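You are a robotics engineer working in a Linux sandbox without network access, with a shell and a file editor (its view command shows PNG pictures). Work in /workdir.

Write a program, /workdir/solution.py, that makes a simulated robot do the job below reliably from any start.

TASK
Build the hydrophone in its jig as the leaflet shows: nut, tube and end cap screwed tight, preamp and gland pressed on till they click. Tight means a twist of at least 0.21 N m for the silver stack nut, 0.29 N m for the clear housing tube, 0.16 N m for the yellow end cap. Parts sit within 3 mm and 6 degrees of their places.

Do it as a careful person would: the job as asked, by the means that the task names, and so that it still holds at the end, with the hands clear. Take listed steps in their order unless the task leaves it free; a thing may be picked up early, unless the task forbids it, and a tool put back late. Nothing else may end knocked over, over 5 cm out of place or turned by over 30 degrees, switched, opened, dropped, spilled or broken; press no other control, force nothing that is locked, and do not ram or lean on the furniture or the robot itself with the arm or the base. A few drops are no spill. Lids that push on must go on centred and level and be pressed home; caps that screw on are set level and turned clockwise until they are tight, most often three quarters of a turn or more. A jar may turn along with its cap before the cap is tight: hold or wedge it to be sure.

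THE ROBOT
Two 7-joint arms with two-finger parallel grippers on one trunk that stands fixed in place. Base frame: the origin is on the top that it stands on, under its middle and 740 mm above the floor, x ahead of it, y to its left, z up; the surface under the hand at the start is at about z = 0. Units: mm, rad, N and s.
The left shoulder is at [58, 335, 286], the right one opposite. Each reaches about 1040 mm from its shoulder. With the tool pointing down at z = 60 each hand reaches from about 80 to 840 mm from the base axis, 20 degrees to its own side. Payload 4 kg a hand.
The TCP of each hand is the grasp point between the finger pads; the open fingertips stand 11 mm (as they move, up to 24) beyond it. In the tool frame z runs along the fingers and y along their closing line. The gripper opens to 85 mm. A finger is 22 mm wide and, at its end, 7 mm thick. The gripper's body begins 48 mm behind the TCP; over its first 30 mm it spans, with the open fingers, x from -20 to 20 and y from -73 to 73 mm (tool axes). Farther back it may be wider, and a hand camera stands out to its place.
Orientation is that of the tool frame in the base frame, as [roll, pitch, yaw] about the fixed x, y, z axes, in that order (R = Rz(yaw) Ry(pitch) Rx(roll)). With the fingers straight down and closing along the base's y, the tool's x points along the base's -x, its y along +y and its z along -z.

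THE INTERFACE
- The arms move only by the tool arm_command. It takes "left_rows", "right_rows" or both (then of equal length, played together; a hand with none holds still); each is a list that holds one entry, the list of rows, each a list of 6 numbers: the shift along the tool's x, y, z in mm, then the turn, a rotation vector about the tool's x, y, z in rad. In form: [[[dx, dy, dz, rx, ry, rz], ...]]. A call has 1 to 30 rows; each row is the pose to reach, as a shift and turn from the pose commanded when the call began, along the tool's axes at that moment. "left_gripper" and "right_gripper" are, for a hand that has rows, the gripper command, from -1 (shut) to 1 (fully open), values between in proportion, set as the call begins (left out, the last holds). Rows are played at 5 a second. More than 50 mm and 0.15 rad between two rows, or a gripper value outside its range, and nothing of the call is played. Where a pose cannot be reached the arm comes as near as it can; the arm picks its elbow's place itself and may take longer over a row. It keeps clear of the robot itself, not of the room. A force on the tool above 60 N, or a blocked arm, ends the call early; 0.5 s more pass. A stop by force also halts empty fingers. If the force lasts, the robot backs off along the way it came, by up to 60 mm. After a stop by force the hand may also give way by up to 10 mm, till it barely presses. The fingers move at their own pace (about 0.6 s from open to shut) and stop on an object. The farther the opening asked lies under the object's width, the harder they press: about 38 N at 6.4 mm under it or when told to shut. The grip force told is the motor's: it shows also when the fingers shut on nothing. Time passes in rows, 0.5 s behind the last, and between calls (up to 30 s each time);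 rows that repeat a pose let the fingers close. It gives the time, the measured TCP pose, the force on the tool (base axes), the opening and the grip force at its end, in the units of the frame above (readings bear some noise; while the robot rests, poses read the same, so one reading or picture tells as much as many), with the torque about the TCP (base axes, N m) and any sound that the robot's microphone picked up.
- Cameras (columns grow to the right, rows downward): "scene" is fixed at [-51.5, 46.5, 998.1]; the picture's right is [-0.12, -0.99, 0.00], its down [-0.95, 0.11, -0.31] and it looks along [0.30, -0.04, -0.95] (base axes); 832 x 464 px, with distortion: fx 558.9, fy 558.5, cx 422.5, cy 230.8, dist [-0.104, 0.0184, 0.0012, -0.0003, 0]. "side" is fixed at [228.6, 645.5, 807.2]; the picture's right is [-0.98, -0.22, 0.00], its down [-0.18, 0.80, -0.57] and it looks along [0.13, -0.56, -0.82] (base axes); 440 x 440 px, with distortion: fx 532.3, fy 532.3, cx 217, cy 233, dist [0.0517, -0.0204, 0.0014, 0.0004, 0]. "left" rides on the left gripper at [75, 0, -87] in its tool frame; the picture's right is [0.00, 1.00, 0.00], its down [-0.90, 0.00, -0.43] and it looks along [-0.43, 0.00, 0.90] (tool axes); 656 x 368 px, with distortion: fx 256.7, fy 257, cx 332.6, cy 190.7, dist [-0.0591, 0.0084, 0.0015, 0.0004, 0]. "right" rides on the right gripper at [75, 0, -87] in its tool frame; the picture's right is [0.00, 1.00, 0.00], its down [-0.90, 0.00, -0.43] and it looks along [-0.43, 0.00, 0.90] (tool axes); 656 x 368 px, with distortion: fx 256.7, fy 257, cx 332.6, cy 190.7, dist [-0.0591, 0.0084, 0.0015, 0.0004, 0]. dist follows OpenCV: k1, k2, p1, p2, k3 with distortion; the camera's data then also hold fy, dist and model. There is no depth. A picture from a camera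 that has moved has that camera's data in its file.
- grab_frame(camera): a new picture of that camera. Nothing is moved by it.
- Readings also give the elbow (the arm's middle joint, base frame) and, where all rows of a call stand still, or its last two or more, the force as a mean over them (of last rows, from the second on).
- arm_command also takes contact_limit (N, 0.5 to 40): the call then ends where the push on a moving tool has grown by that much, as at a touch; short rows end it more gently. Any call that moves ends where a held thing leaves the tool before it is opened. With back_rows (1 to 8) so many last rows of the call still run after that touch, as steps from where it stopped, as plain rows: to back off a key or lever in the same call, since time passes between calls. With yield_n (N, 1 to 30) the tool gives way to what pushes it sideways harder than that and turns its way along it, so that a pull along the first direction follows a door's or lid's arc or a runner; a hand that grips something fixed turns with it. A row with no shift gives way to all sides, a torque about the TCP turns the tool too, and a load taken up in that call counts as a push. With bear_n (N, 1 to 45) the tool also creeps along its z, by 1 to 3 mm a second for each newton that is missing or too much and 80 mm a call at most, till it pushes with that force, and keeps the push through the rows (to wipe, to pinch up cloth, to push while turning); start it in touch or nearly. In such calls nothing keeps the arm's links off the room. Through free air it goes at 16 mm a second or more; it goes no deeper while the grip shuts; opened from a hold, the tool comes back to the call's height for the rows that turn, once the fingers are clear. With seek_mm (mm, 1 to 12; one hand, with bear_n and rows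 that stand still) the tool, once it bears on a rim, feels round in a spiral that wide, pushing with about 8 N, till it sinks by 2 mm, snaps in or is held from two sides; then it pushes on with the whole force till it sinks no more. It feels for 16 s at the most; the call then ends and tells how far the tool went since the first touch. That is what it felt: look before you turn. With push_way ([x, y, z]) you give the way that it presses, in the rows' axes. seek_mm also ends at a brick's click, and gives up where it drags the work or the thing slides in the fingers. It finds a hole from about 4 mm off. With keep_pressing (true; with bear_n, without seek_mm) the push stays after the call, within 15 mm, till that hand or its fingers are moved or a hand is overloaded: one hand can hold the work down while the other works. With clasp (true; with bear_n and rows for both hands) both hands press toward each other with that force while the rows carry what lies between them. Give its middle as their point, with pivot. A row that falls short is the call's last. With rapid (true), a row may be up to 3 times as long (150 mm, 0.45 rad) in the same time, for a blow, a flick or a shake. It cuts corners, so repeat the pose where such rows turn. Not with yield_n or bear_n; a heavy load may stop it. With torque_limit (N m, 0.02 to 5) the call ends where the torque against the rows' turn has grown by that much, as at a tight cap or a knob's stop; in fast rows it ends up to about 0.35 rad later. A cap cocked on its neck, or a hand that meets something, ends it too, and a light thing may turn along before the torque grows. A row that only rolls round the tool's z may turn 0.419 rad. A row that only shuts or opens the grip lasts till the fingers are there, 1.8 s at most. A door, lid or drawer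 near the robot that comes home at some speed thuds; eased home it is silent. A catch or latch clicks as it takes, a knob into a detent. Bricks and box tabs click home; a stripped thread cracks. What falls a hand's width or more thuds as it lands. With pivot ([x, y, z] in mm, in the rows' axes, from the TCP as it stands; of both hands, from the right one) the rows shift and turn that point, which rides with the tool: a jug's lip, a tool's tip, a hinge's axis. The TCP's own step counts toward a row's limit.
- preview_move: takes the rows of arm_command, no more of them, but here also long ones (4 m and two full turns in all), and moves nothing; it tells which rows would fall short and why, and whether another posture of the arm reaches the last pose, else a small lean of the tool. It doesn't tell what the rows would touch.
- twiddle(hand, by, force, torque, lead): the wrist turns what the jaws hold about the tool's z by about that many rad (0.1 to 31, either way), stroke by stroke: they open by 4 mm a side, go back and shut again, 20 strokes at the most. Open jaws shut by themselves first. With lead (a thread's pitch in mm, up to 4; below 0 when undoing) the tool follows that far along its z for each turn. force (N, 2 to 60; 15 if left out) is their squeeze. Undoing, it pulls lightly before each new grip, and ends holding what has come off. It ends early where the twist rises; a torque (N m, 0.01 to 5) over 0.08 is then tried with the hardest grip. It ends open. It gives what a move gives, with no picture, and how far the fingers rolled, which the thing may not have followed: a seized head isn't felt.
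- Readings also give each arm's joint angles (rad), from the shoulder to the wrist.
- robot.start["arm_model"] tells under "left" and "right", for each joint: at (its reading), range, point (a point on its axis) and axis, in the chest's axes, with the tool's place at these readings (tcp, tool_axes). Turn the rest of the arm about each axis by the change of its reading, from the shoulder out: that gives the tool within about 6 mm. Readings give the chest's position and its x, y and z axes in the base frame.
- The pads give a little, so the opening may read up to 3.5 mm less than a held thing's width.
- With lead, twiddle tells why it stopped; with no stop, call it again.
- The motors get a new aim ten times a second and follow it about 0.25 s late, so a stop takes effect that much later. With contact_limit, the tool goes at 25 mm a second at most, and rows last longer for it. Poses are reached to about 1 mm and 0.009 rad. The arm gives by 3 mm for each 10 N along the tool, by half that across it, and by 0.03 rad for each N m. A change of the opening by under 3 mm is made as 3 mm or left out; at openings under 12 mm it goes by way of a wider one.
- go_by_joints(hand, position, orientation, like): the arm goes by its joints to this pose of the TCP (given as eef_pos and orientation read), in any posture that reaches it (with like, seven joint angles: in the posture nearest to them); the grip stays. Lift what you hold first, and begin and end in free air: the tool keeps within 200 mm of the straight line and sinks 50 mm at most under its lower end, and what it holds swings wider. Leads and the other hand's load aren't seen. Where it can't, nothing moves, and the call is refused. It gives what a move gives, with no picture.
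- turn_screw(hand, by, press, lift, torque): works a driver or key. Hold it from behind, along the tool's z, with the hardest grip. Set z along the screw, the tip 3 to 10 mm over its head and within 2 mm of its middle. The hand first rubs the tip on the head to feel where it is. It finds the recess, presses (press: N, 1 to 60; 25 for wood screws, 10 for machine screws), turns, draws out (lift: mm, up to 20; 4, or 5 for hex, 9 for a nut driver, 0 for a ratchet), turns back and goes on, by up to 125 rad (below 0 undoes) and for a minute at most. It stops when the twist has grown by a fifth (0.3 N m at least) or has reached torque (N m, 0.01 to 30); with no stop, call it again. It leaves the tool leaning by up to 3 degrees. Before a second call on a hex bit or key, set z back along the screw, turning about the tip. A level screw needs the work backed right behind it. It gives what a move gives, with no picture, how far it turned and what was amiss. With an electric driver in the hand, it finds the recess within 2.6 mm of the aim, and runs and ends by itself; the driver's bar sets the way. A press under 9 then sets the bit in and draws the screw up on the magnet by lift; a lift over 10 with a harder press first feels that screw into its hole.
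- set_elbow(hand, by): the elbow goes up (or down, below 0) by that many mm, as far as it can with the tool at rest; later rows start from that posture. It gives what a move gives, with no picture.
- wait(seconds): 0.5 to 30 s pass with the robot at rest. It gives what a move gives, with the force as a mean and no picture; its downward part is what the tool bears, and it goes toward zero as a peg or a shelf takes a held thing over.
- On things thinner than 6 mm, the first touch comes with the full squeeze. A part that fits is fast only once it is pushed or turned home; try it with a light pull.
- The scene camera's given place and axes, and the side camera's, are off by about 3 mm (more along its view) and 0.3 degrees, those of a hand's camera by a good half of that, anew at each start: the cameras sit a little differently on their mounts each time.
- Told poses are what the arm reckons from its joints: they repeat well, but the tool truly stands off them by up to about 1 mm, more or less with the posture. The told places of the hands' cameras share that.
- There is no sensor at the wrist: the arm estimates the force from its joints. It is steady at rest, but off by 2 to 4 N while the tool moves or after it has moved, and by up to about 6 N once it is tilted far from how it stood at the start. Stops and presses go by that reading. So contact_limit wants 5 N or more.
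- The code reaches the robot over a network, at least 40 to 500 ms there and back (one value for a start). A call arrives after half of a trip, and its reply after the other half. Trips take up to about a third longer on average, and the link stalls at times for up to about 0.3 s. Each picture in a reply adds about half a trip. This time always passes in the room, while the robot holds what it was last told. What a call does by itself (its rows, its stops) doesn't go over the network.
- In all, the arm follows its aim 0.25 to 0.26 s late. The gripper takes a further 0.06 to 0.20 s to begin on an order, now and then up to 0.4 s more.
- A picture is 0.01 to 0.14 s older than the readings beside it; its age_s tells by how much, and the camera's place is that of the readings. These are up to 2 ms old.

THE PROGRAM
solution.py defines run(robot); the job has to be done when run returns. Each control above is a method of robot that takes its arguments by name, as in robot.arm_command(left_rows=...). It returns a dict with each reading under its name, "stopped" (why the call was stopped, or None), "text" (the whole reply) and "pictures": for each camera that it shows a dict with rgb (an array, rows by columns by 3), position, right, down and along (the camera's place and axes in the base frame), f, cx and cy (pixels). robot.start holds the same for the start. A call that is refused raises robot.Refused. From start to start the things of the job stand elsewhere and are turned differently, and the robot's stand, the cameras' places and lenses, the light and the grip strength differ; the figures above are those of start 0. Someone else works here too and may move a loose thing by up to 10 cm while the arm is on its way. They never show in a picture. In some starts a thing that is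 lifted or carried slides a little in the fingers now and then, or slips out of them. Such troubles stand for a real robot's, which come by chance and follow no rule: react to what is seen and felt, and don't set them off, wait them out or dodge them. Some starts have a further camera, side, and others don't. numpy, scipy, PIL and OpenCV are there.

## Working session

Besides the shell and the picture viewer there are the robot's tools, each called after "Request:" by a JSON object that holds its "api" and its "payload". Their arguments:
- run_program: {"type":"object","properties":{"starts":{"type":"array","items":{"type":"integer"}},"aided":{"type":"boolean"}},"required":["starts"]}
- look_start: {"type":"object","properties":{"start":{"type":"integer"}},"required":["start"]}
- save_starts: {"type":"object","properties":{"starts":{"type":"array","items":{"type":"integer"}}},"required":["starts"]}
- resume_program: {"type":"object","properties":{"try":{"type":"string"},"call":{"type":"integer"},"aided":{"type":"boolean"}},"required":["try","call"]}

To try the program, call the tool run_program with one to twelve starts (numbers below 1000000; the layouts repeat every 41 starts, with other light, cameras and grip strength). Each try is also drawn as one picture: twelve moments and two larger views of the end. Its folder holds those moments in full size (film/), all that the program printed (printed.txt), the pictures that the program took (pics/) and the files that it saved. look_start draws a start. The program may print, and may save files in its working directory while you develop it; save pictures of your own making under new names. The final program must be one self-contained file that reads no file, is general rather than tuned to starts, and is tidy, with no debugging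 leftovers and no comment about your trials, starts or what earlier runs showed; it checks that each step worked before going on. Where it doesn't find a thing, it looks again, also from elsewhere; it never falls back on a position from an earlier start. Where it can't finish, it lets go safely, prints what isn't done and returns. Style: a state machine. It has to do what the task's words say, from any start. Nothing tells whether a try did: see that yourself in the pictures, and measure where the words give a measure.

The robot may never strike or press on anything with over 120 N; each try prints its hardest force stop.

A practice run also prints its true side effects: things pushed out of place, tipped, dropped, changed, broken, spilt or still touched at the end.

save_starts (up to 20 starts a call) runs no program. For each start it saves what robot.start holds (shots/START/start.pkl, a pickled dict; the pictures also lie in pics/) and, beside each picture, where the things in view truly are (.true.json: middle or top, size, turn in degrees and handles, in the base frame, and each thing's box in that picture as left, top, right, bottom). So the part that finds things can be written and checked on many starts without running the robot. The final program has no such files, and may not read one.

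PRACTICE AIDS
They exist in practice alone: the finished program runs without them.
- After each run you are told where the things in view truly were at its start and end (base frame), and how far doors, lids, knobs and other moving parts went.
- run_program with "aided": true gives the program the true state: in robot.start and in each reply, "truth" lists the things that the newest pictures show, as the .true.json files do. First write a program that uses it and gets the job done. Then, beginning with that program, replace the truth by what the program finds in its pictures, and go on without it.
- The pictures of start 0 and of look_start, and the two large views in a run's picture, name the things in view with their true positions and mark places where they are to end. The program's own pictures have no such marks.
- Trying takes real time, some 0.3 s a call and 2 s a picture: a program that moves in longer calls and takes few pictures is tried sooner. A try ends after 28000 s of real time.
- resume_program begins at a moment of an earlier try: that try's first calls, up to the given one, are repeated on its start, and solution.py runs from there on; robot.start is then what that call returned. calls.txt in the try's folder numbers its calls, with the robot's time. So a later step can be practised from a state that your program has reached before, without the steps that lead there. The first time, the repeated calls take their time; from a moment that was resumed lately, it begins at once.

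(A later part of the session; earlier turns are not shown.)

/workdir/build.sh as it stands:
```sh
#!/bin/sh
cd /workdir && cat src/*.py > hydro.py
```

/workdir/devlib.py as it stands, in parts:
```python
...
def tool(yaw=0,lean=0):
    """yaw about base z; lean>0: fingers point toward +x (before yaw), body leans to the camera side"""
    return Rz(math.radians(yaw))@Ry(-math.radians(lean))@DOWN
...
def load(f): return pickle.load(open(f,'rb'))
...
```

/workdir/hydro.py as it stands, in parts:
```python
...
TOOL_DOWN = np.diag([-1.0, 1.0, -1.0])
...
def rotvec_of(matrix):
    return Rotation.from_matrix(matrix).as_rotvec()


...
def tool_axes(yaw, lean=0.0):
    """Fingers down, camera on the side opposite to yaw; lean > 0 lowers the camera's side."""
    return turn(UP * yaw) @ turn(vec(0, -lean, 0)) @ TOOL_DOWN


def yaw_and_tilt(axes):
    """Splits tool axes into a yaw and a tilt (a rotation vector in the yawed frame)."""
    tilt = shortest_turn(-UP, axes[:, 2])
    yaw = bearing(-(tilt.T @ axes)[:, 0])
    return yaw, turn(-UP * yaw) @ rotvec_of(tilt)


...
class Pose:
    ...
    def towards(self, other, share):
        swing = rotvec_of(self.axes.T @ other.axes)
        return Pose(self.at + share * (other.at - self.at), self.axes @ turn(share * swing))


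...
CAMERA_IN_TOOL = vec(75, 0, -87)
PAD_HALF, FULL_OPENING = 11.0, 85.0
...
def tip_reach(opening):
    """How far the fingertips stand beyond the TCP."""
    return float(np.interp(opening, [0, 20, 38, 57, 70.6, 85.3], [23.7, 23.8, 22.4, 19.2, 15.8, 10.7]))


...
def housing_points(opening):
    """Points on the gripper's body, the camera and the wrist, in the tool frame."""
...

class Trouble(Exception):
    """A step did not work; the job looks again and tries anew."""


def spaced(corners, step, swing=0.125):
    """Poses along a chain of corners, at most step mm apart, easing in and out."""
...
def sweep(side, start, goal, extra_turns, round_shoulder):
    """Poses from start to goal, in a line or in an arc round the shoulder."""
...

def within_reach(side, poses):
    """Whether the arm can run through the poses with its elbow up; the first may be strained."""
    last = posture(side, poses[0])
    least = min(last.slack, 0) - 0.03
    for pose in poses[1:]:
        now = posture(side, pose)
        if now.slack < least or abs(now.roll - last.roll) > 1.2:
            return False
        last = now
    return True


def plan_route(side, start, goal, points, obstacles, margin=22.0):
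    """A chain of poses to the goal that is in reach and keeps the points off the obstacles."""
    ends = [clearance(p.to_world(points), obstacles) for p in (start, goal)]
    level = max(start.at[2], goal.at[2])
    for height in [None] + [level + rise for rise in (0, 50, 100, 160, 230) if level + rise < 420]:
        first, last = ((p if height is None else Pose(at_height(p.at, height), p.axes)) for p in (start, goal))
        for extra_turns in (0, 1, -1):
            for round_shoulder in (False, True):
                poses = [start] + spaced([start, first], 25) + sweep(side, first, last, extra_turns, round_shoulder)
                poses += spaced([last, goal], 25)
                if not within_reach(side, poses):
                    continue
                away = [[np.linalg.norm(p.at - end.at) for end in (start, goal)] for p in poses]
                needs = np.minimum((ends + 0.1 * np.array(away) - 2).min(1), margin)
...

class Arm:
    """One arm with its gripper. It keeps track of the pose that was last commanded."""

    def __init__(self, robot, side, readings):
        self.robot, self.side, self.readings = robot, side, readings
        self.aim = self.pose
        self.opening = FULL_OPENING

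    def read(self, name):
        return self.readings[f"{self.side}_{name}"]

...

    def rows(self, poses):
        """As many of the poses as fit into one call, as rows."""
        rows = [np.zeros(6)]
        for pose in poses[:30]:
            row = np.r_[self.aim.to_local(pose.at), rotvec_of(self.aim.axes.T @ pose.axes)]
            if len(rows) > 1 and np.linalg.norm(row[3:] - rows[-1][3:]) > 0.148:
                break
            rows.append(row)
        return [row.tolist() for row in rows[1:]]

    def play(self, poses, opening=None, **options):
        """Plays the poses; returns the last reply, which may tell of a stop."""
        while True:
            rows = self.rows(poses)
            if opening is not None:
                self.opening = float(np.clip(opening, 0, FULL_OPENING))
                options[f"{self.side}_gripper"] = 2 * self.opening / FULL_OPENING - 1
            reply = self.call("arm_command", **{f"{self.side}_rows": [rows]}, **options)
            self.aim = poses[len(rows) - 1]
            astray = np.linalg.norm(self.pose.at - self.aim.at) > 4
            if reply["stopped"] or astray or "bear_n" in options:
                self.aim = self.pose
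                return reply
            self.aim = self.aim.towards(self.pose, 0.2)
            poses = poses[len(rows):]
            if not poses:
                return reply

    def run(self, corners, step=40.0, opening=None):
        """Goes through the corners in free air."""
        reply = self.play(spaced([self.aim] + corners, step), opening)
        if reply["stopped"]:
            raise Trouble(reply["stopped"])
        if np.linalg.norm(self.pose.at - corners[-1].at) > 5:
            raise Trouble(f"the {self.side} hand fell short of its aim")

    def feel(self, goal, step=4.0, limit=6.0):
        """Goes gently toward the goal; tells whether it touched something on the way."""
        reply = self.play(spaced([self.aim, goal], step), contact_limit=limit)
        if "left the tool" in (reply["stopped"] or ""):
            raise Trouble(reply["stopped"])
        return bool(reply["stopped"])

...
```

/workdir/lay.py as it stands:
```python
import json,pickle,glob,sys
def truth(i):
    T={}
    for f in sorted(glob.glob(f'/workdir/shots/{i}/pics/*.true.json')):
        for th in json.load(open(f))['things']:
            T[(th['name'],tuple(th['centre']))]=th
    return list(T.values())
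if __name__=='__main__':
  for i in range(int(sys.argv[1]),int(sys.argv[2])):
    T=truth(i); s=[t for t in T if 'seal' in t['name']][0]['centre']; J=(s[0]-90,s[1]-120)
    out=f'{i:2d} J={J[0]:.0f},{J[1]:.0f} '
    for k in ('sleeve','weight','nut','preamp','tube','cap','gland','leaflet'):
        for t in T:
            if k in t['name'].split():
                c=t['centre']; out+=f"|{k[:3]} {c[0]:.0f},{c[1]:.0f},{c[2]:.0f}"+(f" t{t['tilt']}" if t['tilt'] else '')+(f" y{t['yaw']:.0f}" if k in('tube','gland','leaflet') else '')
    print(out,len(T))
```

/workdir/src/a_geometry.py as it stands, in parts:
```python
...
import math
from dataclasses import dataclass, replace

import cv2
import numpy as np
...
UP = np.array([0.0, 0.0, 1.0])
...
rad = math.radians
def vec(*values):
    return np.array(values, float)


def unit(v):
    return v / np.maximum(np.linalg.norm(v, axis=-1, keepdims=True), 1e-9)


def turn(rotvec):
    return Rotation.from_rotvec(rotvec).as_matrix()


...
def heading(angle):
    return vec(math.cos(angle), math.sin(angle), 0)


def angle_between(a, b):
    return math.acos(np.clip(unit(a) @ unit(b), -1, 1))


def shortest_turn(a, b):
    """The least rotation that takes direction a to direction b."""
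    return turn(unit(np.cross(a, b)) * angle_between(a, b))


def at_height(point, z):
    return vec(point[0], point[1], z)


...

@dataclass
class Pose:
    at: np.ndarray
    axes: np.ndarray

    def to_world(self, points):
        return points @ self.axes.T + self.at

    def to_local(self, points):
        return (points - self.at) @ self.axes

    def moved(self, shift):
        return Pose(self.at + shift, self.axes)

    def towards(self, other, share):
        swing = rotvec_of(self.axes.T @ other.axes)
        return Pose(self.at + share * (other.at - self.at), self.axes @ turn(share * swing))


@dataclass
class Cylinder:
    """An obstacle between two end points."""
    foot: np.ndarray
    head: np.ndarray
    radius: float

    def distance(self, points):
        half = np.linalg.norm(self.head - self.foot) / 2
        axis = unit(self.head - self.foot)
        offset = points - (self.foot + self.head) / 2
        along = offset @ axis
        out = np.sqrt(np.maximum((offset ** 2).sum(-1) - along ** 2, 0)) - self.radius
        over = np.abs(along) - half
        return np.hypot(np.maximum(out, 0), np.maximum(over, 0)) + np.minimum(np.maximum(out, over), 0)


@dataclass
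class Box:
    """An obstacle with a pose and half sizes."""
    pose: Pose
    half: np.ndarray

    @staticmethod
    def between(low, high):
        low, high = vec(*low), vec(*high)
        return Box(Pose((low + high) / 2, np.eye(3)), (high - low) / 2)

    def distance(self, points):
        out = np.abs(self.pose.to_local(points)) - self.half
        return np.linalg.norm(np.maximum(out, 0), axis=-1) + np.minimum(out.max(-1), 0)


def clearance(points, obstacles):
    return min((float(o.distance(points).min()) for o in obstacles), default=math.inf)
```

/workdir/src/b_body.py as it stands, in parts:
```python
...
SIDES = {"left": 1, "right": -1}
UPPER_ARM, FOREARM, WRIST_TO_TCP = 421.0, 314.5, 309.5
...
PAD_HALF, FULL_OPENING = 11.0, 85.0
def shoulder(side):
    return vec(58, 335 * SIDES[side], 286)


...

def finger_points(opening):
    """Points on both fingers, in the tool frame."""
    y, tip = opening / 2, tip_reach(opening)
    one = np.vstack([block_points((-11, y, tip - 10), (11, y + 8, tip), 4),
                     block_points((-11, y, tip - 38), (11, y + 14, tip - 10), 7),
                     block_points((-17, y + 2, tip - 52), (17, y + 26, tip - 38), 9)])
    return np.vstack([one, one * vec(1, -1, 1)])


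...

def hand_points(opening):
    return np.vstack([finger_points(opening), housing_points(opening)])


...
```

View /workdir/v/a.png

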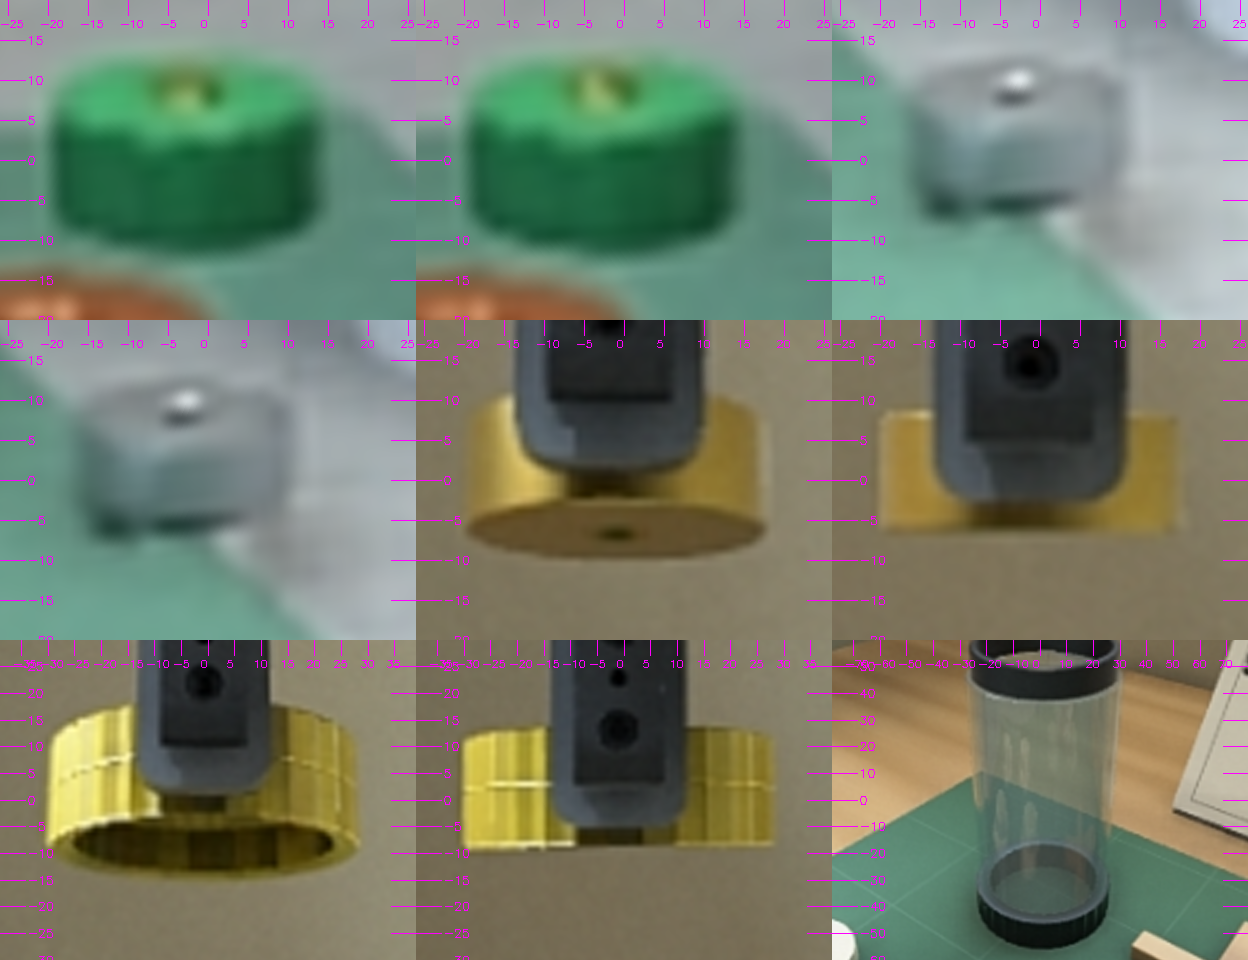

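```bash
cd /workdir
python - <<'E'
s=open('src/b_body.py').read()
i=s.index('@dataclass\nclass Posture')
s=s[:i]+'''@dataclass
class Posture:
    """The arm's shape with its elbow straight up."""
    elbow: np.ndarray
    roll: np.ndarray       # the last joint, from 0 to 2 pi between its stops
    slack: np.ndarray      # how far the nearest joint is from its limit (below 0: out of reach)


def posture(side, at, axes):
    """The posture for a tool pose, or for a whole array of them."""
    def dot(a, b):
        return np.clip((a * b).sum(-1), -1, 1)

    fingers = axes[..., 2]
    reach = at - WRIST_TO_TCP * fingers - shoulder(side)
    span = np.linalg.norm(reach, axis=-1, keepdims=True)
    line = reach / span
    hinge = unit(np.cross(UP, line))
    along = (span ** 2 + UPPER_ARM ** 2 - FOREARM ** 2) / (2 * span)
    upper_arm = along * line + np.sqrt(np.maximum(UPPER_ARM ** 2 - along ** 2, 0)) * np.cross(line, hinge)
    forearm = unit(reach - upper_arm)
    bend = np.arccos(dot(forearm, fingers))
    wrist_hinge = unit(np.cross(forearm, fingers))
    roll = np.arctan2(-dot(wrist_hinge, axes[..., 0]), dot(wrist_hinge, axes[..., 1])) % (2 * math.pi)
    slack = np.min([(span[..., 0] - 256) / 100, (722 - span[..., 0]) / 100, 1.98 - bend, bend - 0.25,
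                    2.4 - np.arccos(dot(hinge, wrist_hinge)), (math.pi - 0.3 - np.abs(roll - math.pi)) / 2,
                    1.7 - np.abs(np.arctan2(line[..., 1], line[..., 0])) + np.maximum(line[..., 2] - 0.7, 0) * 3], 0)
    return Posture(shoulder(side) + upper_arm, roll, slack)


def postures(side, poses):
    return posture(side, np.array([p.at for p in poses]), np.array([p.axes for p in poses]))


def strain(slack):
    """A cost that grows toward the arm's limits."""
    return np.maximum(0.4 - slack, 0) ** 2 * 10


'''
s=s.replace('def finger_points(opening):','@cache\ndef finger_points(opening):').replace('def hand_points(opening):','@cache\ndef hand_points(opening):')
open('src/b_body.py','w').write(s)
s=open('src/a_geometry.py').read()
s=s.replace("from dataclasses import dataclass, replace\n","from dataclasses import dataclass, replace\nfrom functools import cache, cached_property\n")
s=s.replace('''def clearance(points, obstacles):
    return min((float(o.distance(points).min()) for o in obstacles), default=math.inf)
''','''def clearance(points, obstacles, enough=40.0):
    """The least distance from the points to any obstacle; from `enough` on it is not told apart."""
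    middle = (points.min(0) + points.max(0)) / 2
    spread = np.linalg.norm(points - middle, axis=1).max()
    near = (o for o in obstacles if o.distance(middle) < spread + enough)
    return min([enough] + [float(o.distance(points).min()) for o in near])
''')
s=s.replace('''    def distance(self, points):
        half = np.linalg.norm''','''    @staticmethod
    def standing(place, radius, top, bottom=-20.0):
        return Cylinder(at_height(place, bottom), at_height(place, top), radius)

    def distance(self, points):
        half = np.linalg.norm''')
s=s.replace('''def shortest_turn(a, b):
    """The least rotation that takes direction a to direction b."""
    return turn(unit(np.cross(a, b)) * angle_between(a, b))
''','''def across(direction):
    """A level direction at right angles to the given one."""
    return unit(np.cross(UP, direction) + vec(0, 1e-7, 0))


def shortest_turn(a, b):
    """The least rotation that takes direction a to direction b."""
    return turn(unit(np.cross(a, b) + 1e-7 * across(a)) * angle_between(a, b))
''')
open('src/a_geometry.py','w').write(s)
E
cat > src/d_kit.py <<'E'
# ---------------------------------------------------------------- the kit and its leaflet

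@dataclass(frozen=True)
class Kind:
    """A round part. Heights count from its middle along its axis, which points up once it is fitted."""
    name: str
    outline: tuple              # corners of the half section: (radius, height, paint up to the next corner)
    width: float                # what the pads close on
    hold: tuple                 # the heights that the pads cover when they come along the axis
    waist: tuple                # the same when they come from the side
    slants: tuple = (0,)        # angles between fingers and axis with which it can be fitted
    wall: float = 0.0           # a soft ring is pinched by its wall, at this radius
    either_way: bool = False    # both ends are alike
    stands: bool = True

    @cached_property
    def radius(self):
        return max(corner[0] for corner in self.outline)

    @cached_property
    def half(self):
        return max(corner[1] for corner in self.outline)

    @property
    def opening(self):
        """How far the fingers open to take it or let it go."""
        return min(self.width + (12 if self.wall else 16), FULL_OPENING)


def ring(name, paint, outer, inner, half, **grip):
    outline = tuple((r, h, paint) for r, h in ((inner, half), (outer, half), (outer, -half), (inner, -half)))
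    return Kind(name, outline, either_way=True, **{"width": 2 * outer, "waist": (-half, half), **grip})


SEAL = ring("seal ring", "red", 28.5, 23.5, 2.5, width=5, hold=(-2.5, 2.5), slants=(38,), wall=26)
SLEEVE = ring("sleeve", "blue", 6, 3.5, 22.5, hold=(6.5, 22.5), waist=(0, 20))
PIEZO = ring("piezo ring", "cream", 17, 6.5, 4, hold=(-3.2, 4))
COPPER = ring("contact ring", "copper", 19, 6.5, 2.5, hold=(-3, 2.5))
WEIGHT = ring("tail weight", "brass", 19, 3.5, 7, hold=(-5, 7))
NUT = ring("stack nut", "silver", 14, 3.3, 7, hold=(-4, 7))
PREAMP = Kind("preamp", ((2, 9, "brass"), (6, 9, "green"), (17, 9, "green"), (17, -9, "green"), (2, -9, "brass")),
              width=34, hold=(-6, 9), waist=(-9, 9))
TUBE = Kind("housing tube", ((23.5, 56, "black"), (26.5, 56, "black"), (26.5, 44, "clear"), (26, -44, "black"),
                             (28, -44, "black"), (28, -56, "black"), (22.5, -56, "black"), (22.5, -44, "clear"),
                             (23.5, 44, "black")), width=53, hold=(26, 56), waist=(6, 28))
CAP = Kind("end cap", ((5.5, 10, "yellow"), (29, 10, "yellow"), (29, -10, "yellow"), (26.5, -10, "yellow"),
                       (26.5, 0, "yellow"), (5.5, 0, "yellow")), width=58, hold=(-6, 10), waist=(-10, 10))
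GLAND = Kind("cable gland", ((0, 19.5, "black"), (3.7, 19.5, "black"), (6.5, 3.5, "black"), (9.2, 3.5, "black"),
                             (9.2, -10.5, "black"), (5, -10.5, "brass"), (5, -19.5, "brass"), (0, -19.5, "brass")),
             width=18.5, hold=(-8.5, 3.5), waist=(-8.5, 13.5), slants=(0, 90), stands=False)


@dataclass(frozen=True)
class Step:
    """One part of the build. Heights are those of the part's middle over the bench."""
    kind: Kind
    rest: float                 # where it comes to rest when it is put on
    home: float                 # where it ends
    twist: float = 0.0          # the least twist that makes it tight (N m)
    pitch: float = 0.0
    push: float = 0.0           # the force that makes it click (N)


STEPS = (Step(SEAL, 22, 22), Step(SLEEVE, 57, 57),
         *(Step(kind, z, z) for kind, z in zip((PIEZO, COPPER) * 4, np.arange(38.3, 78, 6.5))),
         Step(WEIGHT, 87.4, 87.4), Step(NUT, 108, 101.4, twist=0.21, pitch=1.0), Step(PREAMP, 128, 119.5, push=20),
         Step(TUBE, 84.4, 80, twist=0.29, pitch=1.5), Step(CAP, 140.6, 136, twist=0.16, pitch=1.5),
         Step(GLAND, 163, 156.8, push=22))


@dataclass(eq=False)
class Part:
    kind: Kind
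    at: np.ndarray
    axis: np.ndarray

    @property
    def tilt(self):
        return angle_between(self.axis, UP)

    @property
    def pose(self):
        return Pose(self.at, shortest_turn(UP, self.axis))

    @property
    def body(self):
        return Cylinder(self.at - self.kind.half * self.axis, self.at + self.kind.half * self.axis, self.kind.radius)

    def points(self):
        """Points round the part."""
        hoop = np.array([self.kind.radius * heading(a) for a in np.arange(12) * math.pi / 6])
        heights = np.linspace(-self.kind.half, self.kind.half, 2 + int(self.kind.half / 12))
        return self.pose.to_world(np.vstack([hoop + UP * h for h in heights]))

    def seen_from(self, tool):
        return Part(self.kind, tool.to_local(self.at), self.axis @ tool.axes)

    def carried_to(self, tool):
        return Part(self.kind, tool.to_world(self.at), tool.axes @ self.axis)


BOARD_TOP, PLATE_TOP, BOSS_TOP, ROD_TOP = 9.0, 20.0, 34.3, 123.0
BOARD_FROM, BOARD_TO = vec(-138, -300, -20), vec(162, 300, BOARD_TOP)
PEDESTALS = ((5, 170), (5, 240), (-70, 170), (-70, 240), (5, -105), (-70, -105), (-70, -175))
CROSS, PIN, BUSH = vec(90, 120, 0), vec(0, 110, 0), vec(95, -215, 0)
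HOLDER_TOP = 17.0
TRAVEL_HEIGHT = 82.0      # nothing that lies loose on the bench is as high as this


class Bench:
    """What is known of the work place: the jig, the loose parts, and how far the build has come."""

    def __init__(self, jig, mast_top):
        self.jig = jig              # the rod's axis, at the height of the bench
        self.mast_top = mast_top    # the scene camera, on its mast between the arms
        self.loose = []
        self.done = 0

    def box(self, low, high):
        return Box.between(self.jig + low, self.jig + high)

    def floor(self, points, margin=0.0):
        """The height of the board or the bench under the points."""
        return np.where(self.box(BOARD_FROM, BOARD_TO).distance(points * vec(1, 1, 0)) <= margin, BOARD_TOP, 0.0)

    def built(self):
        return [Part(step.kind, self.jig + UP * step.home, UP) for step in STEPS[:self.done]]

    def work(self):
        """The jig with what stands in it."""
        return [self.box(vec(-49, -49, 0), vec(49, 49, PLATE_TOP)), Cylinder.standing(self.jig, 22, BOSS_TOP),
                Cylinder.standing(self.jig, 3, ROD_TOP)] + [part.body for part in self.built()]

    def holders(self):
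        arms = [self.box(CROSS - half, CROSS + half + UP * HOLDER_TOP) for half in (vec(34, 4.5, 0), vec(4.5, 34, 0))]
        return arms + [Cylinder.standing(self.jig + PIN, 3, 22), Cylinder.standing(self.jig + BUSH, 14, 20),
                       *(Cylinder.standing(self.jig + vec(x, y, 0), 10, 20) for x, y in PEDESTALS)]

    def room(self):
        """The leaflet behind the board, the walls with the window sill, and the robot's own stands."""
        slope = Pose(self.jig + vec(174, 0, 0), turn(vec(0, rad(27), 0)))
        return [Box(slope.moved(slope.axes @ vec(40, 0, 150)), vec(40, 250, 155)),
                self.box(vec(405, -2000, -500), vec(900, 2000, 2000)),
                self.box(vec(345, -2000, 310), vec(900, 2000, 2000)),
                self.box(vec(-2000, -1200, -500), vec(900, -650, 2000)),
                Cylinder.standing(vec(0, 0, 0), 58, 60), Box.between((-70, -36, 0), (82, 36, 135)),
                Cylinder(vec(-20, 0, 100), self.mast_top, 28),
                *(Cylinder.standing(shoulder(side), 56, 340) for side in SIDES)]

    def obstacles(self, but=None):
        """Everything but the floor."""
        return self.work() + self.holders() + self.room() + [part.body for part in self.loose if part is not but]

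    def travel_obstacles(self):
        low_things = self.box(vec(-2000, -2000, -500), vec(2000, 2000, TRAVEL_HEIGHT - 20))
        tall = [part.body for part in self.loose if part.points()[:, 2].max() > TRAVEL_HEIGHT - 20]
        return [low_things] + self.work() + self.room() + tall

    def is_clear(self, points, obstacles, margin):
        return (points[:, 2] - self.floor(points)).min() > 0.5 and clearance(points, obstacles, margin) >= margin


E
```

```text
(no output)
```

```bash
cd /workdir; python - <<'E'
s=open('src/d_kit.py').read()
s=s.replace("Step(SLEEVE, 57, 57)","Step(SLEEVE, 56.5, 56.5)").replace("np.arange(38.3, 78, 6.5)","np.arange(38, 78, 6.5)").replace("Step(WEIGHT, 87.4, 87.4)","Step(WEIGHT, 87.8, 87.8)").replace("9.0, 20.0, 34.3, 123.0","9.0, 20.0, 34.0, 123.0")
open('src/d_kit.py','w').write(s)
s=open('src/c_arm.py').read()
i=s.index('def within_reach'); j=s.index('class Arm:')
s=s[:i]+'''def within_reach(side, poses):
    """Whether the arm can run through the poses with its elbow up; the first may be strained."""
    shapes = postures(side, poses)
    return shapes.slack.min() >= min(shapes.slack[0], 0) - 0.03 and np.abs(np.diff(shapes.roll)).max() < 1.2


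def find_routes(side, start, goal, points, obstacles, margin=20.0):
    """Chains of poses to the goal that are in reach and keep the points off the obstacles."""
    ends = np.array([clearance(p.to_world(points), obstacles) for p in (start, goal)])
    if ends[1] < 0:
        return
    level = max(start.at[2], goal.at[2])
    for height in [None] + [level + rise for rise in (0, 50, 100, 160, 230) if level + rise < 420]:
        first, last = ((p if height is None else Pose(at_height(p.at, height), p.axes)) for p in (start, goal))
        for extra_turns, round_shoulder in product((0, 1, -1), (False, True)):
            poses = [start] + spaced([start, first], 25) + sweep(side, first, last, extra_turns, round_shoulder)
            poses += spaced([last, goal], 25)
            away = np.array([[np.linalg.norm(p.at - end.at) for end in (start, goal)] for p in poses])
            needs = np.minimum((ends + 0.1 * away - 2).min(1), margin)
            if within_reach(side, poses) and all(clearance(p.to_world(points), obstacles, margin) >= need
                                                 for p, need in zip(poses, needs)):
                yield poses


'''+s[j:]
i=s.index('    def rows(self, poses):'); j=s.index('    def play(')
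s=s[:i]+'''    def row(self, pose):
        return np.r_[self.aim.to_local(pose.at), rotvec_of(self.aim.axes.T @ pose.axes)]

    def rows(self, poses):
        """As many of the poses as fit into one call, as rows."""
        rows = [self.row(poses[0])]
        for pose in poses[1:30]:
            if np.linalg.norm(self.row(pose)[3:] - rows[-1][3:]) > 0.148:
                break
            rows.append(self.row(pose))
        return [row.tolist() for row in rows]

    def can_follow(self, poses):
        """Asks the robot whether it reaches all of these poses."""
        chosen = poses[::-max(2, math.ceil(len(poses) / 30))][::-1]
        try:
            reply = self.robot.preview_move(**{f"{self.side}_rows": [[self.row(p).tolist() for p in chosen]]})
        except self.robot.Refused:
            return False
        return "fall short" not in reply["text"]

    def links(self):
        """The arm as obstacles for the other one."""
        pose, elbow = self.pose, vec(*self.read("elbow"))
        wrist = pose.to_world(-WRIST_TO_TCP * UP)
        return [Cylinder(shoulder(self.side), elbow, 55), Cylinder(elbow, wrist, 52), Cylinder(wrist, pose.at, 90)]

'''+s[j:]
i=s.index('    def run(self'); j=s.index('    def feel(')
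s=s[:i]+'''    def run(self, corners, step=40.0, opening=None):
        """Goes through the corners in free air."""
        for _ in range(2):
            reply = self.play(spaced([self.aim] + corners, step), opening)
            miss = np.linalg.norm(self.pose.at - corners[-1].at)
            if reply["stopped"] or miss > 15:
                raise Trouble(reply["stopped"] or f"the {self.side} hand fell short of its aim")
            if miss <= ASTRAY:
                return
            corners = corners[-1:]

'''+s[j:]
s=s.replace("astray = np.linalg.norm(self.pose.at - self.aim.at) > 4","astray = np.linalg.norm(self.pose.at - self.aim.at) > ASTRAY")
s=s.replace('''class Trouble(Exception):''','''ASTRAY = 2.5    # a tool that ends farther than this from its aim did not get there


class Trouble(Exception):''')
open('src/c_arm.py','w').write(s)
s=open('src/a_geometry.py').read()
s=s.replace("from functools import cache, cached_property\n","from functools import cache, cached_property\nfrom itertools import islice, product\n")
open('src/a_geometry.py','w').write(s)
E
cat > src/e_plans.py <<'E'
# ---------------------------------------------------------------- where the hand goes

YAWS = np.array([turn(UP * rad(degrees)) for degrees in range(0, 360, 15)])
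FLOOR_GAP = 1.2           # the fingertips stay this far over what a part lies on
UPRIGHT, LYING = 0.0, math.pi / 2


@dataclass
class Grasp:
    side: str
    pose: Pose
    part: Part
    cost: float

    @property
    def held(self):
        return self.part.seen_from(self.pose)

    @property
    def hover(self):
        """The pose from which the hand comes in."""
        lowest = self.pose.to_world(hand_points(self.part.kind.opening))[:, 2].min()
        way = self.pose.axes[:, 2]
        return self.pose.moved(way * max(TRAVEL_HEIGHT - lowest, 45) / way[2])


def fits_directly(held):
    """Whether a part that is held like this can go straight onto the work."""
    slant = math.degrees(angle_between(held.axis, -UP))
    return any(abs(slant - allowed) < 1 for allowed in held.kind.slants)


def raised(pose, points, height):
    """The pose, lifted till none of its points is below that height."""
    return pose.moved(UP * max(height - pose.to_world(points)[:, 2].min(), 0))


def grasp_axes(part):
    """Tool orientations that close across a diameter of the part."""
    spins = range(0, 360, 15 if part.tilt < rad(40) else 180)
    for spin in spins:
        closing = turn(part.axis * rad(spin)) @ across(part.axis)
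        ways = [turn(closing * rad(slant)) @ -part.axis for s in part.kind.slants for slant in {s, -s}]
        if abs(closing[2]) < 0.03 and not part.kind.wall:
            ways += [turn(closing * rad(lean)) @ -UP for lean in (0, 12, -12, 24, -24, 35, -35, 45, -45)]
        for way in ways:
            fingers = unit(way - closing * (way @ closing))
            if fingers[2] < -0.64:
                yield np.column_stack([np.cross(closing, fingers), closing, fingers])


def pad_poses(bench, part, axes):
    """Tool poses that put the pads on the part, each with the share of its grip line that they cover."""
    kind, slant = part.kind, angle_between(-part.axis, axes[:, 2])
    tip = tip_reach(kind.width)
    line = part.at + np.linspace(*(kind.hold if slant < rad(50) else kind.waist), 16)[:, None] * part.axis
    middle = line.mean(0)
    if kind.wall:
        places = [[vec(-7.5 * np.sign(axes[2, 0]), wall, tip - 4.5)] for wall in (kind.wall, -kind.wall)]
    else:
        depth = ((line - middle) @ axes[:, 2]).max() + min(kind.radius, 9) * math.sin(slant)
        places = [[vec(x, 0, tip - depth) for x in (0, 2.5, -2.5, 5, -5, 7, -7)]]
    fingers = np.vstack([finger_points(kind.width), finger_points(kind.opening)])
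    for choices in places:
        options = []
        for place in choices:
            pose = Pose(middle - axes @ place, axes)
            points = pose.to_world(fingers)
            pose = pose.moved(UP * max((bench.floor(points, 2) + FLOOR_GAP - points[:, 2]).max(), 0))
            local = pose.to_local(line)
            options.append((pose, np.mean((np.abs(local[:, 0]) < PAD_HALF + 0.1) & (local[:, 2] < tip + 0.1))
                            - abs(local[:, 0].mean()) / 60))
        yield max(options, key=lambda option: option[1])


def find_grasps(bench, part, hands):
    """All grasps of the part that are in reach, best first; hands tells how each tool stands now."""
    grasps = []
    two_ways = part.kind.either_way and part.tilt > rad(60)
    for turned in [part, replace(part, axis=-part.axis)][:1 + two_ways]:
        for axes in grasp_axes(turned):
            for (pose, cover), side in product(pad_poses(bench, turned, axes), hands):
                grasp = Grasp(side, pose, turned, 0.0)
                slack = postures(side, [pose, grasp.hover, pose.moved(UP * 80)]).slack.min()
                if slack > 0 and cover > 0.3:
                    grasp.cost = (strain(slack) + 2 * (1 - cover) + angle_between(axes[:, 2], -UP) ** 2
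                                  + max(-SIDES[side] * (part.at[1] - bench.jig[1]) - 60, 0) / 250
                                  + 0.08 * np.linalg.norm(rotvec_of(hands[side].axes.T @ axes)))
                    grasps.append(grasp)
    return sorted(grasps, key=lambda grasp: grasp.cost)


def room_for(bench, grasp, obstacles):
    """The least distance that the open hand keeps from the obstacles on its way in, up to 8 mm."""
    points = hand_points(grasp.part.kind.opening)
    poses = [grasp.pose.towards(grasp.hover, share) for share in (0, 0.25, 0.5, 1)]
    if grasp.pose.to_world(housing_points(FULL_OPENING))[:, 2].min() < BOARD_TOP + 10:
        return 0.0
    fingers = len(finger_points(grasp.part.kind.opening))
    return min(min(clearance(p.to_world(points[:fingers]), obstacles, 8),
                   clearance(p.to_world(points[fingers:]), obstacles + [grasp.part.body], 14) - 6) for p in poses)


def resting_axes(held, tilt):
    """Tool orientations, one for each yaw, that give the held part that tilt."""
    options = [shortest_turn(TOOL_DOWN @ held.axis, vec(sign * math.sin(tilt), 0, math.cos(tilt))) @ TOOL_DOWN
               for sign in (1, -1)]
    return YAWS @ min(options, key=lambda axes: axes[2, 2])


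def entry_height(bench, kind):
    """The height of a part's middle as it waits over the work."""
    return max([ROD_TOP] + [part.at[2] + part.kind.half for part in bench.built()]) + kind.half + 12


def fit_poses(bench, side, held, now):
    """Tool poses that hold the part over the work, best first, each with how far it can go down from there."""
    step = STEPS[bench.done]
    top = entry_height(bench, held.kind)
    points = hand_points(held.kind.opening)
    obstacles = bench.obstacles()
    options = []
    for axes in resting_axes(held, UPRIGHT):
        pose = Pose(bench.jig + UP * top - axes @ held.at, axes)
        slack = postures(side, [pose.moved(UP * 30), pose, pose.moved(UP * (step.home - top))]).slack.min()
        if slack > 0:
            options.append((strain(slack) + 0.1 * np.linalg.norm(rotvec_of(now.axes.T @ axes)), pose))
    for _, pose in sorted(options, key=lambda option: option[0]):
        path = [pose.moved(UP * (z - top)).to_world(points) for z in (top, (top + step.rest) / 2, max(step.rest, 58))]
        if all(bench.is_clear(p, obstacles[len(bench.work()):], 8) for p in path):
            yield pose


def free_spots(bench, part):
    """Level places with room for the part, on the board or beside it."""
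    x, y = np.meshgrid(np.arange(-190, 130, 30.0), np.arange(-440, 441, 30.0))
    spots = bench.jig + np.column_stack([x.ravel(), y.ravel(), np.zeros(x.size)])
    size = math.hypot(part.kind.radius, part.kind.half * (part.kind is not TUBE))
    spots[:, 2] = bench.floor(spots)
    room = np.min([o.distance(spots + UP * 6) for o in bench.obstacles(but=part)], 0) - size
    level = bench.floor(spots, size + 8) == spots[:, 2]
    inside = bench.box(BOARD_FROM + vec(size + 8, size + 8, 0), BOARD_TO - vec(size + 8, size + 8, 0))
    level &= (spots[:, 2] == 0) | (inside.distance(spots * vec(1, 1, 0)) <= 0)
    return spots[level & (room > 16)], room[level & (room > 16)]


def set_down_poses(bench, part, side, held, tilt):
    """Tool poses that set the held part down with that tilt, best first."""
    kind = held.kind
    spots, room = free_spots(bench, part)
    axes = resting_axes(held, tilt)
    if not len(spots) or axes[0][2, 2] > -0.2:
        return
    at = (spots + UP * (kind.radius if tilt else kind.half))[:, None] - axes @ held.at
    slack = np.minimum(posture(side, at, axes).slack, posture(side, at + UP * 90, axes).slack)
    from_above = np.max([posture(s, spots + UP * 40, tool_axes(math.pi)).slack for s in SIDES], 0)
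    costs = strain(slack) + (strain(from_above) - np.minimum(room, 45) / 45
                             + np.linalg.norm(spots - bench.jig, axis=1) / 500)[:, None]
    costs[slack < 0.03] = math.inf
    obstacles, points = bench.obstacles(but=part), hand_points(kind.opening)
    for index in np.argsort(costs, axis=None)[:min(400, np.isfinite(costs).sum())]:
        pose = Pose(at.reshape(-1, 3)[index], axes[index % len(axes)])
        housing = pose.to_world(housing_points(FULL_OPENING))
        if housing[:, 2].min() < BOARD_TOP + 10:
            return
        tips = pose.to_world(finger_points(kind.width))
        pose = pose.moved(UP * np.clip((bench.floor(tips) + 0.6 - tips[:, 2]).max(), 0, 3))
        if bench.is_clear(np.vstack([pose.to_world(points), held.carried_to(pose).points() + UP]), obstacles, 10):
            yield pose


def plan_picks(bench, part, hands, extra_obstacles, regrasps=2):
    """Ways to take the part, best first: a grasp, and the tilt to set it down with if it can't go on directly."""
    obstacles = bench.obstacles(but=part)
    grasps = find_grasps(bench, part, hands)
    for gap in (6, 2):
        roomy = cache(lambda i: room_for(bench, grasps[i], obstacles + extra_obstacles[grasps[i].side]) >= gap)
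        for i, grasp in enumerate(grasps):
            if (fits_directly(grasp.held) and roomy(i)
                    and any(fit_poses(bench, grasp.side, grasp.held, grasp.pose))):
                yield grasp, None
    for tilt in [UPRIGHT] * (regrasps > 0 and part.kind.stands) + [LYING] * (regrasps > 1 and part.tilt > rad(45)):
        def effort(grasp):
            return grasp.cost + 0.7 * angle_between(resting_axes(grasp.held, tilt)[0][:, 2], -UP) ** 2

        roomy = (g for g in sorted(grasps, key=effort) if room_for(bench, g, obstacles + extra_obstacles[g.side]) >= 2)
        for grasp in islice(roomy, 12):
            if any(useful_set_downs(bench, part, grasp.side, grasp.held, tilt, hands)):
                yield grasp, tilt


def useful_set_downs(bench, part, side, held, tilt, hands):
    """The set-down poses from which the part can be taken again in a better way."""
    rest = Bench(bench.jig, bench.mast_top)
    rest.loose, rest.done = [other for other in bench.loose if other is not part], bench.done
    for pose in islice(set_down_poses(bench, part, side, held, tilt), 6):
        regrasps = int(tilt == LYING and part.kind.stands)
        if any(plan_picks(rest, held.carried_to(pose), hands, {s: [] for s in hands}, regrasps)):
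            yield pose


def view_poses(bench, side, target, opening, liked_axes):
    """Tool poses from which the hand's camera sees the target from above, best first."""
    axes = np.concatenate([[liked_axes]] + [YAWS @ tool_axes(0, rad(lean)) for lean in (0, -20, 20, 38)])
    turning = np.linalg.norm(rotvec_of(liked_axes.T @ axes), axis=1)
    options = []
    for distance, sideways in product((160, 200, 260), (0, -0.3, 0.12)):
        sight = axes @ unit(vec(sideways, 0, 1))
        at = target - axes @ CAMERA_IN_TOOL - distance * sight
        slack = posture(side, at, axes).slack
        costs = strain(slack) / 2 + 4 * (1 + sight[:, 2]) + distance / 150 + 0.3 * turning
        options += [(costs[i], Pose(at[i], axes[i])) for i in np.flatnonzero(slack > 0)]
    obstacles, points = bench.travel_obstacles(), hand_points(opening)
    for _, pose in sorted(options, key=lambda option: option[0]):
        line = np.linspace(pose.to_world(CAMERA_IN_TOOL), target, 12)[:-3]
        if clearance(pose.to_world(points), obstacles) > 15 and clearance(line, bench.work()[3:]) > 0:
            yield pose


E
cat > /tmp/pl.py <<'E'
import sys,time; sys.path.insert(0,'/workdir')
from hydro import *
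from devkit import *
for i in range(int(sys.argv[1]),int(sys.argv[2])):
    b=true_bench(i); hands={s:Pose(vec(360,440*g,280),tool_axes(rad(60*g))) for s,g in SIDES.items()}
    out=f'{i:2d} '
    for k,st in enumerate(STEPS):
        b.done=k; t=time.time()
        p=next(q for q in b.loose if q.kind is st.kind)
        r=next(plan_picks(b,p,hands,{s:[] for s in hands}),None)
        if r is None: out+=f'[{st.kind.name[:4]} NONE]'
        else:
            g,tilt=r; ln=math.degrees(angle_between(g.pose.axes[:,2],-UP))
            out+=f"{st.kind.name[:3]}:{g.side[0]}"+(f'{ln:.0f}' if ln>1 else '')+('' if tilt is None else '>U' if tilt==0 else '>L')+(f'({time.time()-t:.0f}s)' if time.time()-t>2 else '')+' '
        b.loose.remove(p)
    print(out,flush=True)
E
cat > devkit.py <<'E'
from hydro import *
import lay,pickle
KINDS={'seal':SEAL,'sleeve':SLEEVE,'piezo':PIEZO,'contact':COPPER,'weight':WEIGHT,'nut':NUT,'can':PREAMP,'tube':TUBE,'cap':CAP,'gland':GLAND}
def kind_of(t):
    w=t['name'].split(); return KINDS.get(w[1] if w[-1]=='ring' else w[-1])
def true_part(t,J=None):
    k=kind_of(t); c=vec(*t['centre']); tilt=rad(t['tilt'])
    if t['tilt']<3: return Part(k,c,UP.copy())
    az=heading(rad(t['yaw']-90))
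    if t['tilt']<45 and J is not None:
        d=c-J-vec(12,0,0); e=np.abs(d[:2])-vec(150,300); i=int(np.argmax(e)); az=np.eye(3)[i]*np.sign(d[i])
    return Part(k,c,az*math.sin(tilt)+UP*math.cos(tilt))
def true_bench(i):
    T=lay.truth(i); s=[t for t in T if 'seal' in t['name']][0]['centre']; J=vec(s[0]-90,s[1]-120,0)
    st=pickle.load(open(f'/workdir/shots/{i}/start.pkl','rb'))
    b=Bench(J,st['pictures']['scene']['position']); b.loose=[true_part(t,J) for t in T if kind_of(t)]
    return b
E
./build.sh; python /tmp/pl.py 0 20
```

```text
 0 [seal NONE]sle:l24>U pie:r con:l pie:r con:l pie:r con:l pie:r tai:l sta:l pre:l12>U [hous NONE]end:r [cabl NONE]
 1 [seal NONE]sle:r pie:r con:l pie:r con:l pie:r con:l pie:r tai:l sta:l pre:l hou:l35>U end:r cab:r 
 2 [seal NONE]sle:l pie:r con:l pie:r con:l pie:r con:l pie:r tai:l sta:l pre:l hou:l12>U end:r cab:r 
 3 [seal NONE]sle:r pie:r con:l pie:r con:l pie:r con:l pie:r tai:l sta:l pre:r12>U hou:l24>U end:l cab:r 
 4 [seal NONE]sle:r pie:r con:l pie:r con:l pie:r con:l pie:r tai:r24>U sta:l pre:l hou:l35>U end:r [cabl NONE]
 5 [seal NONE]sle:l pie:r con:l pie:r con:l pie:r con:l pie:r tai:l sta:l pre:r hou:r35>U end:r cab:l 
 6 [seal NONE]sle:l pie:r con:l pie:r con:l pie:r con:l pie:r tai:l sta:l pre:l hou:l24>U end:r [cabl NONE]
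 7 [seal NONE]sle:r pie:r con:l pie:r con:l pie:r con:l pie:r tai:l sta:l pre:l hou:l>L end:r cab:r 
 8 [seal NONE]sle:l pie:r con:l pie:r con:l pie:r con:l pie:r tai:r24>U sta:r24>U pre:l hou:l24>U end:l [cabl NONE]
 9 [seal NONE]sle:r pie:r con:l pie:r con:l pie:r con:l pie:r tai:l sta:l pre:r24>U hou:l24>U end:r cab:l 
10 [seal NONE]sle:r pie:r con:l pie:r con:l pie:r con:l pie:r tai:l sta:l pre:r24>U hou:l12>L end:r11 cab:l12>L 
11 [seal NONE]sle:r pie:r con:l pie:r con:l pie:r con:l pie:r tai:l>U sta:l pre:l hou:r>L end:l cab:l 
12 [seal NONE]sle:l pie:r con:l pie:r con:l pie:r con:l pie:r tai:r35>U sta:r24>U(2s) pre:r12>U hou:l35>U end:l [cabl NONE]
13 [seal NONE]sle:r pie:l con:l pie:l con:l pie:l con:l pie:r tai:r sta:r24>U pre:r24>U hou:r35>U end:r cab:r 
14 [seal NONE]sle:r pie:r con:l pie:r con:l pie:r con:l pie:r tai:l sta:l pre:r12>U hou:l12>L end:l cab:r 
15 [seal NONE]sle:l pie:r con:l pie:r con:l pie:r con:l pie:r tai:l sta:r pre:l hou:l35>U end:r cab:r 
16 [seal NONE]sle:l35>U(3s) pie:r con:l pie:r con:l pie:r con:l pie:r tai:r23 sta:l pre:r hou:l12>L end:r cab:r 
17 [seal NONE]sle:l35>U pie:r con:l pie:r con:l pie:r con:l pie:r tai:r24>U sta:r35>U(2s) pre:r35>U hou:l35>U end:l cab:r 
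18 [seal NONE]sle:r pie:r con:l pie:r con:l pie:r con:l pie:r tai:l sta:r12>U pre:l hou:l>L end:r cab:r45>L 
19 [seal NONE]sle:l24>U pie:r con:l pie:l con:l pie:r con:r pie:r tai:l24 sta:r pre:l hou:l>L end:r cab:r 
```

```bash
cd /workdir; sed -i 's|(span\[..., 0\] - 256) / 100, (722 - span\[..., 0\]) / 100, 1.98 - bend, bend - 0.25,|(span[..., 0] - 256) / 60, (722 - span[..., 0]) / 100, 1.98 - bend, (bend - 0.1) * 2.5,|' src/b_body.py; ./build.sh
cat > /tmp/dbg.py <<'E'
import sys,time; sys.path.insert(0,'/workdir')
from devkit import *
def dbg(i,k,n=14):
    b=true_bench(i); hands={s:Pose(vec(360,440*g,280),tool_axes(rad(60*g))) for s,g in SIDES.items()}
    for st in STEPS[:k]: b.loose.remove(next(q for q in b.loose if q.kind is st.kind))
    b.done=k; p=next(q for q in b.loose if q.kind is STEPS[k].kind); print('start',i,p.kind.name,p.at-b.jig,p.axis.round(2))
    gs=find_grasps(b,p,hands); ob=b.obstacles(but=p); print(len(gs))
    for g in gs[:n]:
        y,t=yaw_and_tilt(g.pose.axes); fp=g.pose.to_world(finger_points(p.kind.opening)); hp=g.pose.to_world(housing_points(p.kind.opening))
        d=[o.distance(fp).min() for o in ob]; e=[o.distance(hp).min() for o in ob]
        print(g.side[0],round(math.degrees(y)),np.degrees(t).round()[:2],round(g.cost,2),'room',round(room_for(b,g,ob),1),'f',np.argmin(d),round(min(d),1),'h',np.argmin(e),round(min(e),1),g.held.at.round(1),fits_directly(g.held),fits_directly(g.held) and any(fit_poses(b,g.side,g.held,g.pose)))
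for a in sys.argv[1:]: dbg(*map(int,a.split(',')))
E
python /tmp/dbg.py 1,0,8 0,13,8 4,13,6 8,13,6
```

```text
start 1 seal ring [ 90. 120.  20.] [0. 0. 1.]
120
l 60 [  0. -38.] 0.74 room -2.7 f 3 -0.5 h 2 3.3 [ 7.5 26.  19.2] True True
l 60 [  0. -38.] 0.74 room -7.3 f 3 -0.1 h 2 -1.3 [  7.5 -26.   19.2] True True
l 45 [  0. -38.] 0.75 room -6.8 f 3 0.1 h 2 -0.7 [ 7.5 26.  19.2] True True
l 75 [  0. -38.] 0.75 room -2.1 f 3 -2.1 h 0 25.8 [ 7.5 26.  19.2] True True
l 75 [  0. -38.] 0.75 room -2.0 f 3 -2.0 h 2 6.5 [  7.5 -26.   19.2] True True
l 45 [  0. -38.] 0.75 room -6.0 f 4 0.1 h 2 0.0 [  7.5 -26.   19.2] True True
l 30 [  0. -38.] 0.76 room -0.1 f 4 -0.1 h 1 8.1 [ 7.5 26.  19.2] True True
l 30 [  0. -38.] 0.76 room -0.5 f 4 -0.5 h 23 19.7 [  7.5 -26.   19.2] True True
start 0 end cap [  96. -212.   20.] [0. 0. 1.]
347
r -60 [0. 0.] 0.0 room 8 f 19 20.7 h 27 41.2 [ 0.  0. 13.] True True
r -60 [0. 0.] 0.0 room 8 f 19 20.7 h 27 41.2 [ 0.  0. 13.] True True
r -45 [0. 0.] 0.02 room 8 f 19 20.2 h 27 47.6 [ 0.  0. 13.] True True
r -45 [0. 0.] 0.02 room 8 f 19 20.2 h 27 47.6 [ 0.  0. 13.] True True
r -75 [0. 0.] 0.02 room 8 f 19 21.3 h 27 39.1 [ 0.  0. 13.] True True
r -75 [0. 0.] 0.02 room 8 f 19 21.3 h 27 39.1 [ 0.  0. 13.] True True
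r -90 [0. 0.] 0.04 room 8 f 19 22.0 h 27 41.6 [ 0.  0. 13.] True True
r -90 [0. 0.] 0.04 room 8 f 19 22.0 h 27 41.6 [ 0.  0. 13.] True True
start 4 end cap [  95. -120.   19.] [0. 0. 1.]
357
r -60 [0. 0.] 0.0 room 8 f 27 38.5 h 15 27.5 [ 0.  0. 13.] True True
r -60 [0. 0.] 0.0 room 8 f 27 38.5 h 15 27.5 [ 0.  0. 13.] True True
r -45 [0. 0.] 0.02 room 8 f 27 43.0 h 15 28.1 [ 0.  0. 13.] True True
r -45 [0. 0.] 0.02 room 8 f 27 43.0 h 15 28.1 [ 0.  0. 13.] True True
r -75 [0. 0.] 0.02 room 8 f 24 32.6 h 15 32.3 [ 0.  0. 13.] True True
r -75 [0. 0.] 0.02 room 8 f 24 32.6 h 15 32.3 [ 0.  0. 13.] True True
start 8 end cap [ 95. -42.  19.] [0. 0. 1.]
356
l 60 [0. 0.] 0.0 room -2.0 f 0 1.5 h 15 4.0 [ 0.  0. 13.] True True
l 60 [0. 0.] 0.0 room -2.0 f 0 1.5 h 15 4.0 [ 0.  0. 13.] True True
r -60 [0. 0.] 0.0 room 6.2 f 0 6.2 h 15 13.3 [ 0.  0. 13.] True True
r -60 [0. 0.] 0.0 room 6.2 f 0 6.2 h 15 13.3 [ 0.  0. 13.] True True
r -45 [0. 0.] 0.02 room -16.5 f 0 16.6 h 15 -10.5 [ 0.  0. 13.] True True
r -45 [0. 0.] 0.02 room -16.5 f 0 16.6 h 15 -10.5 [ 0.  0. 13.] True True
```

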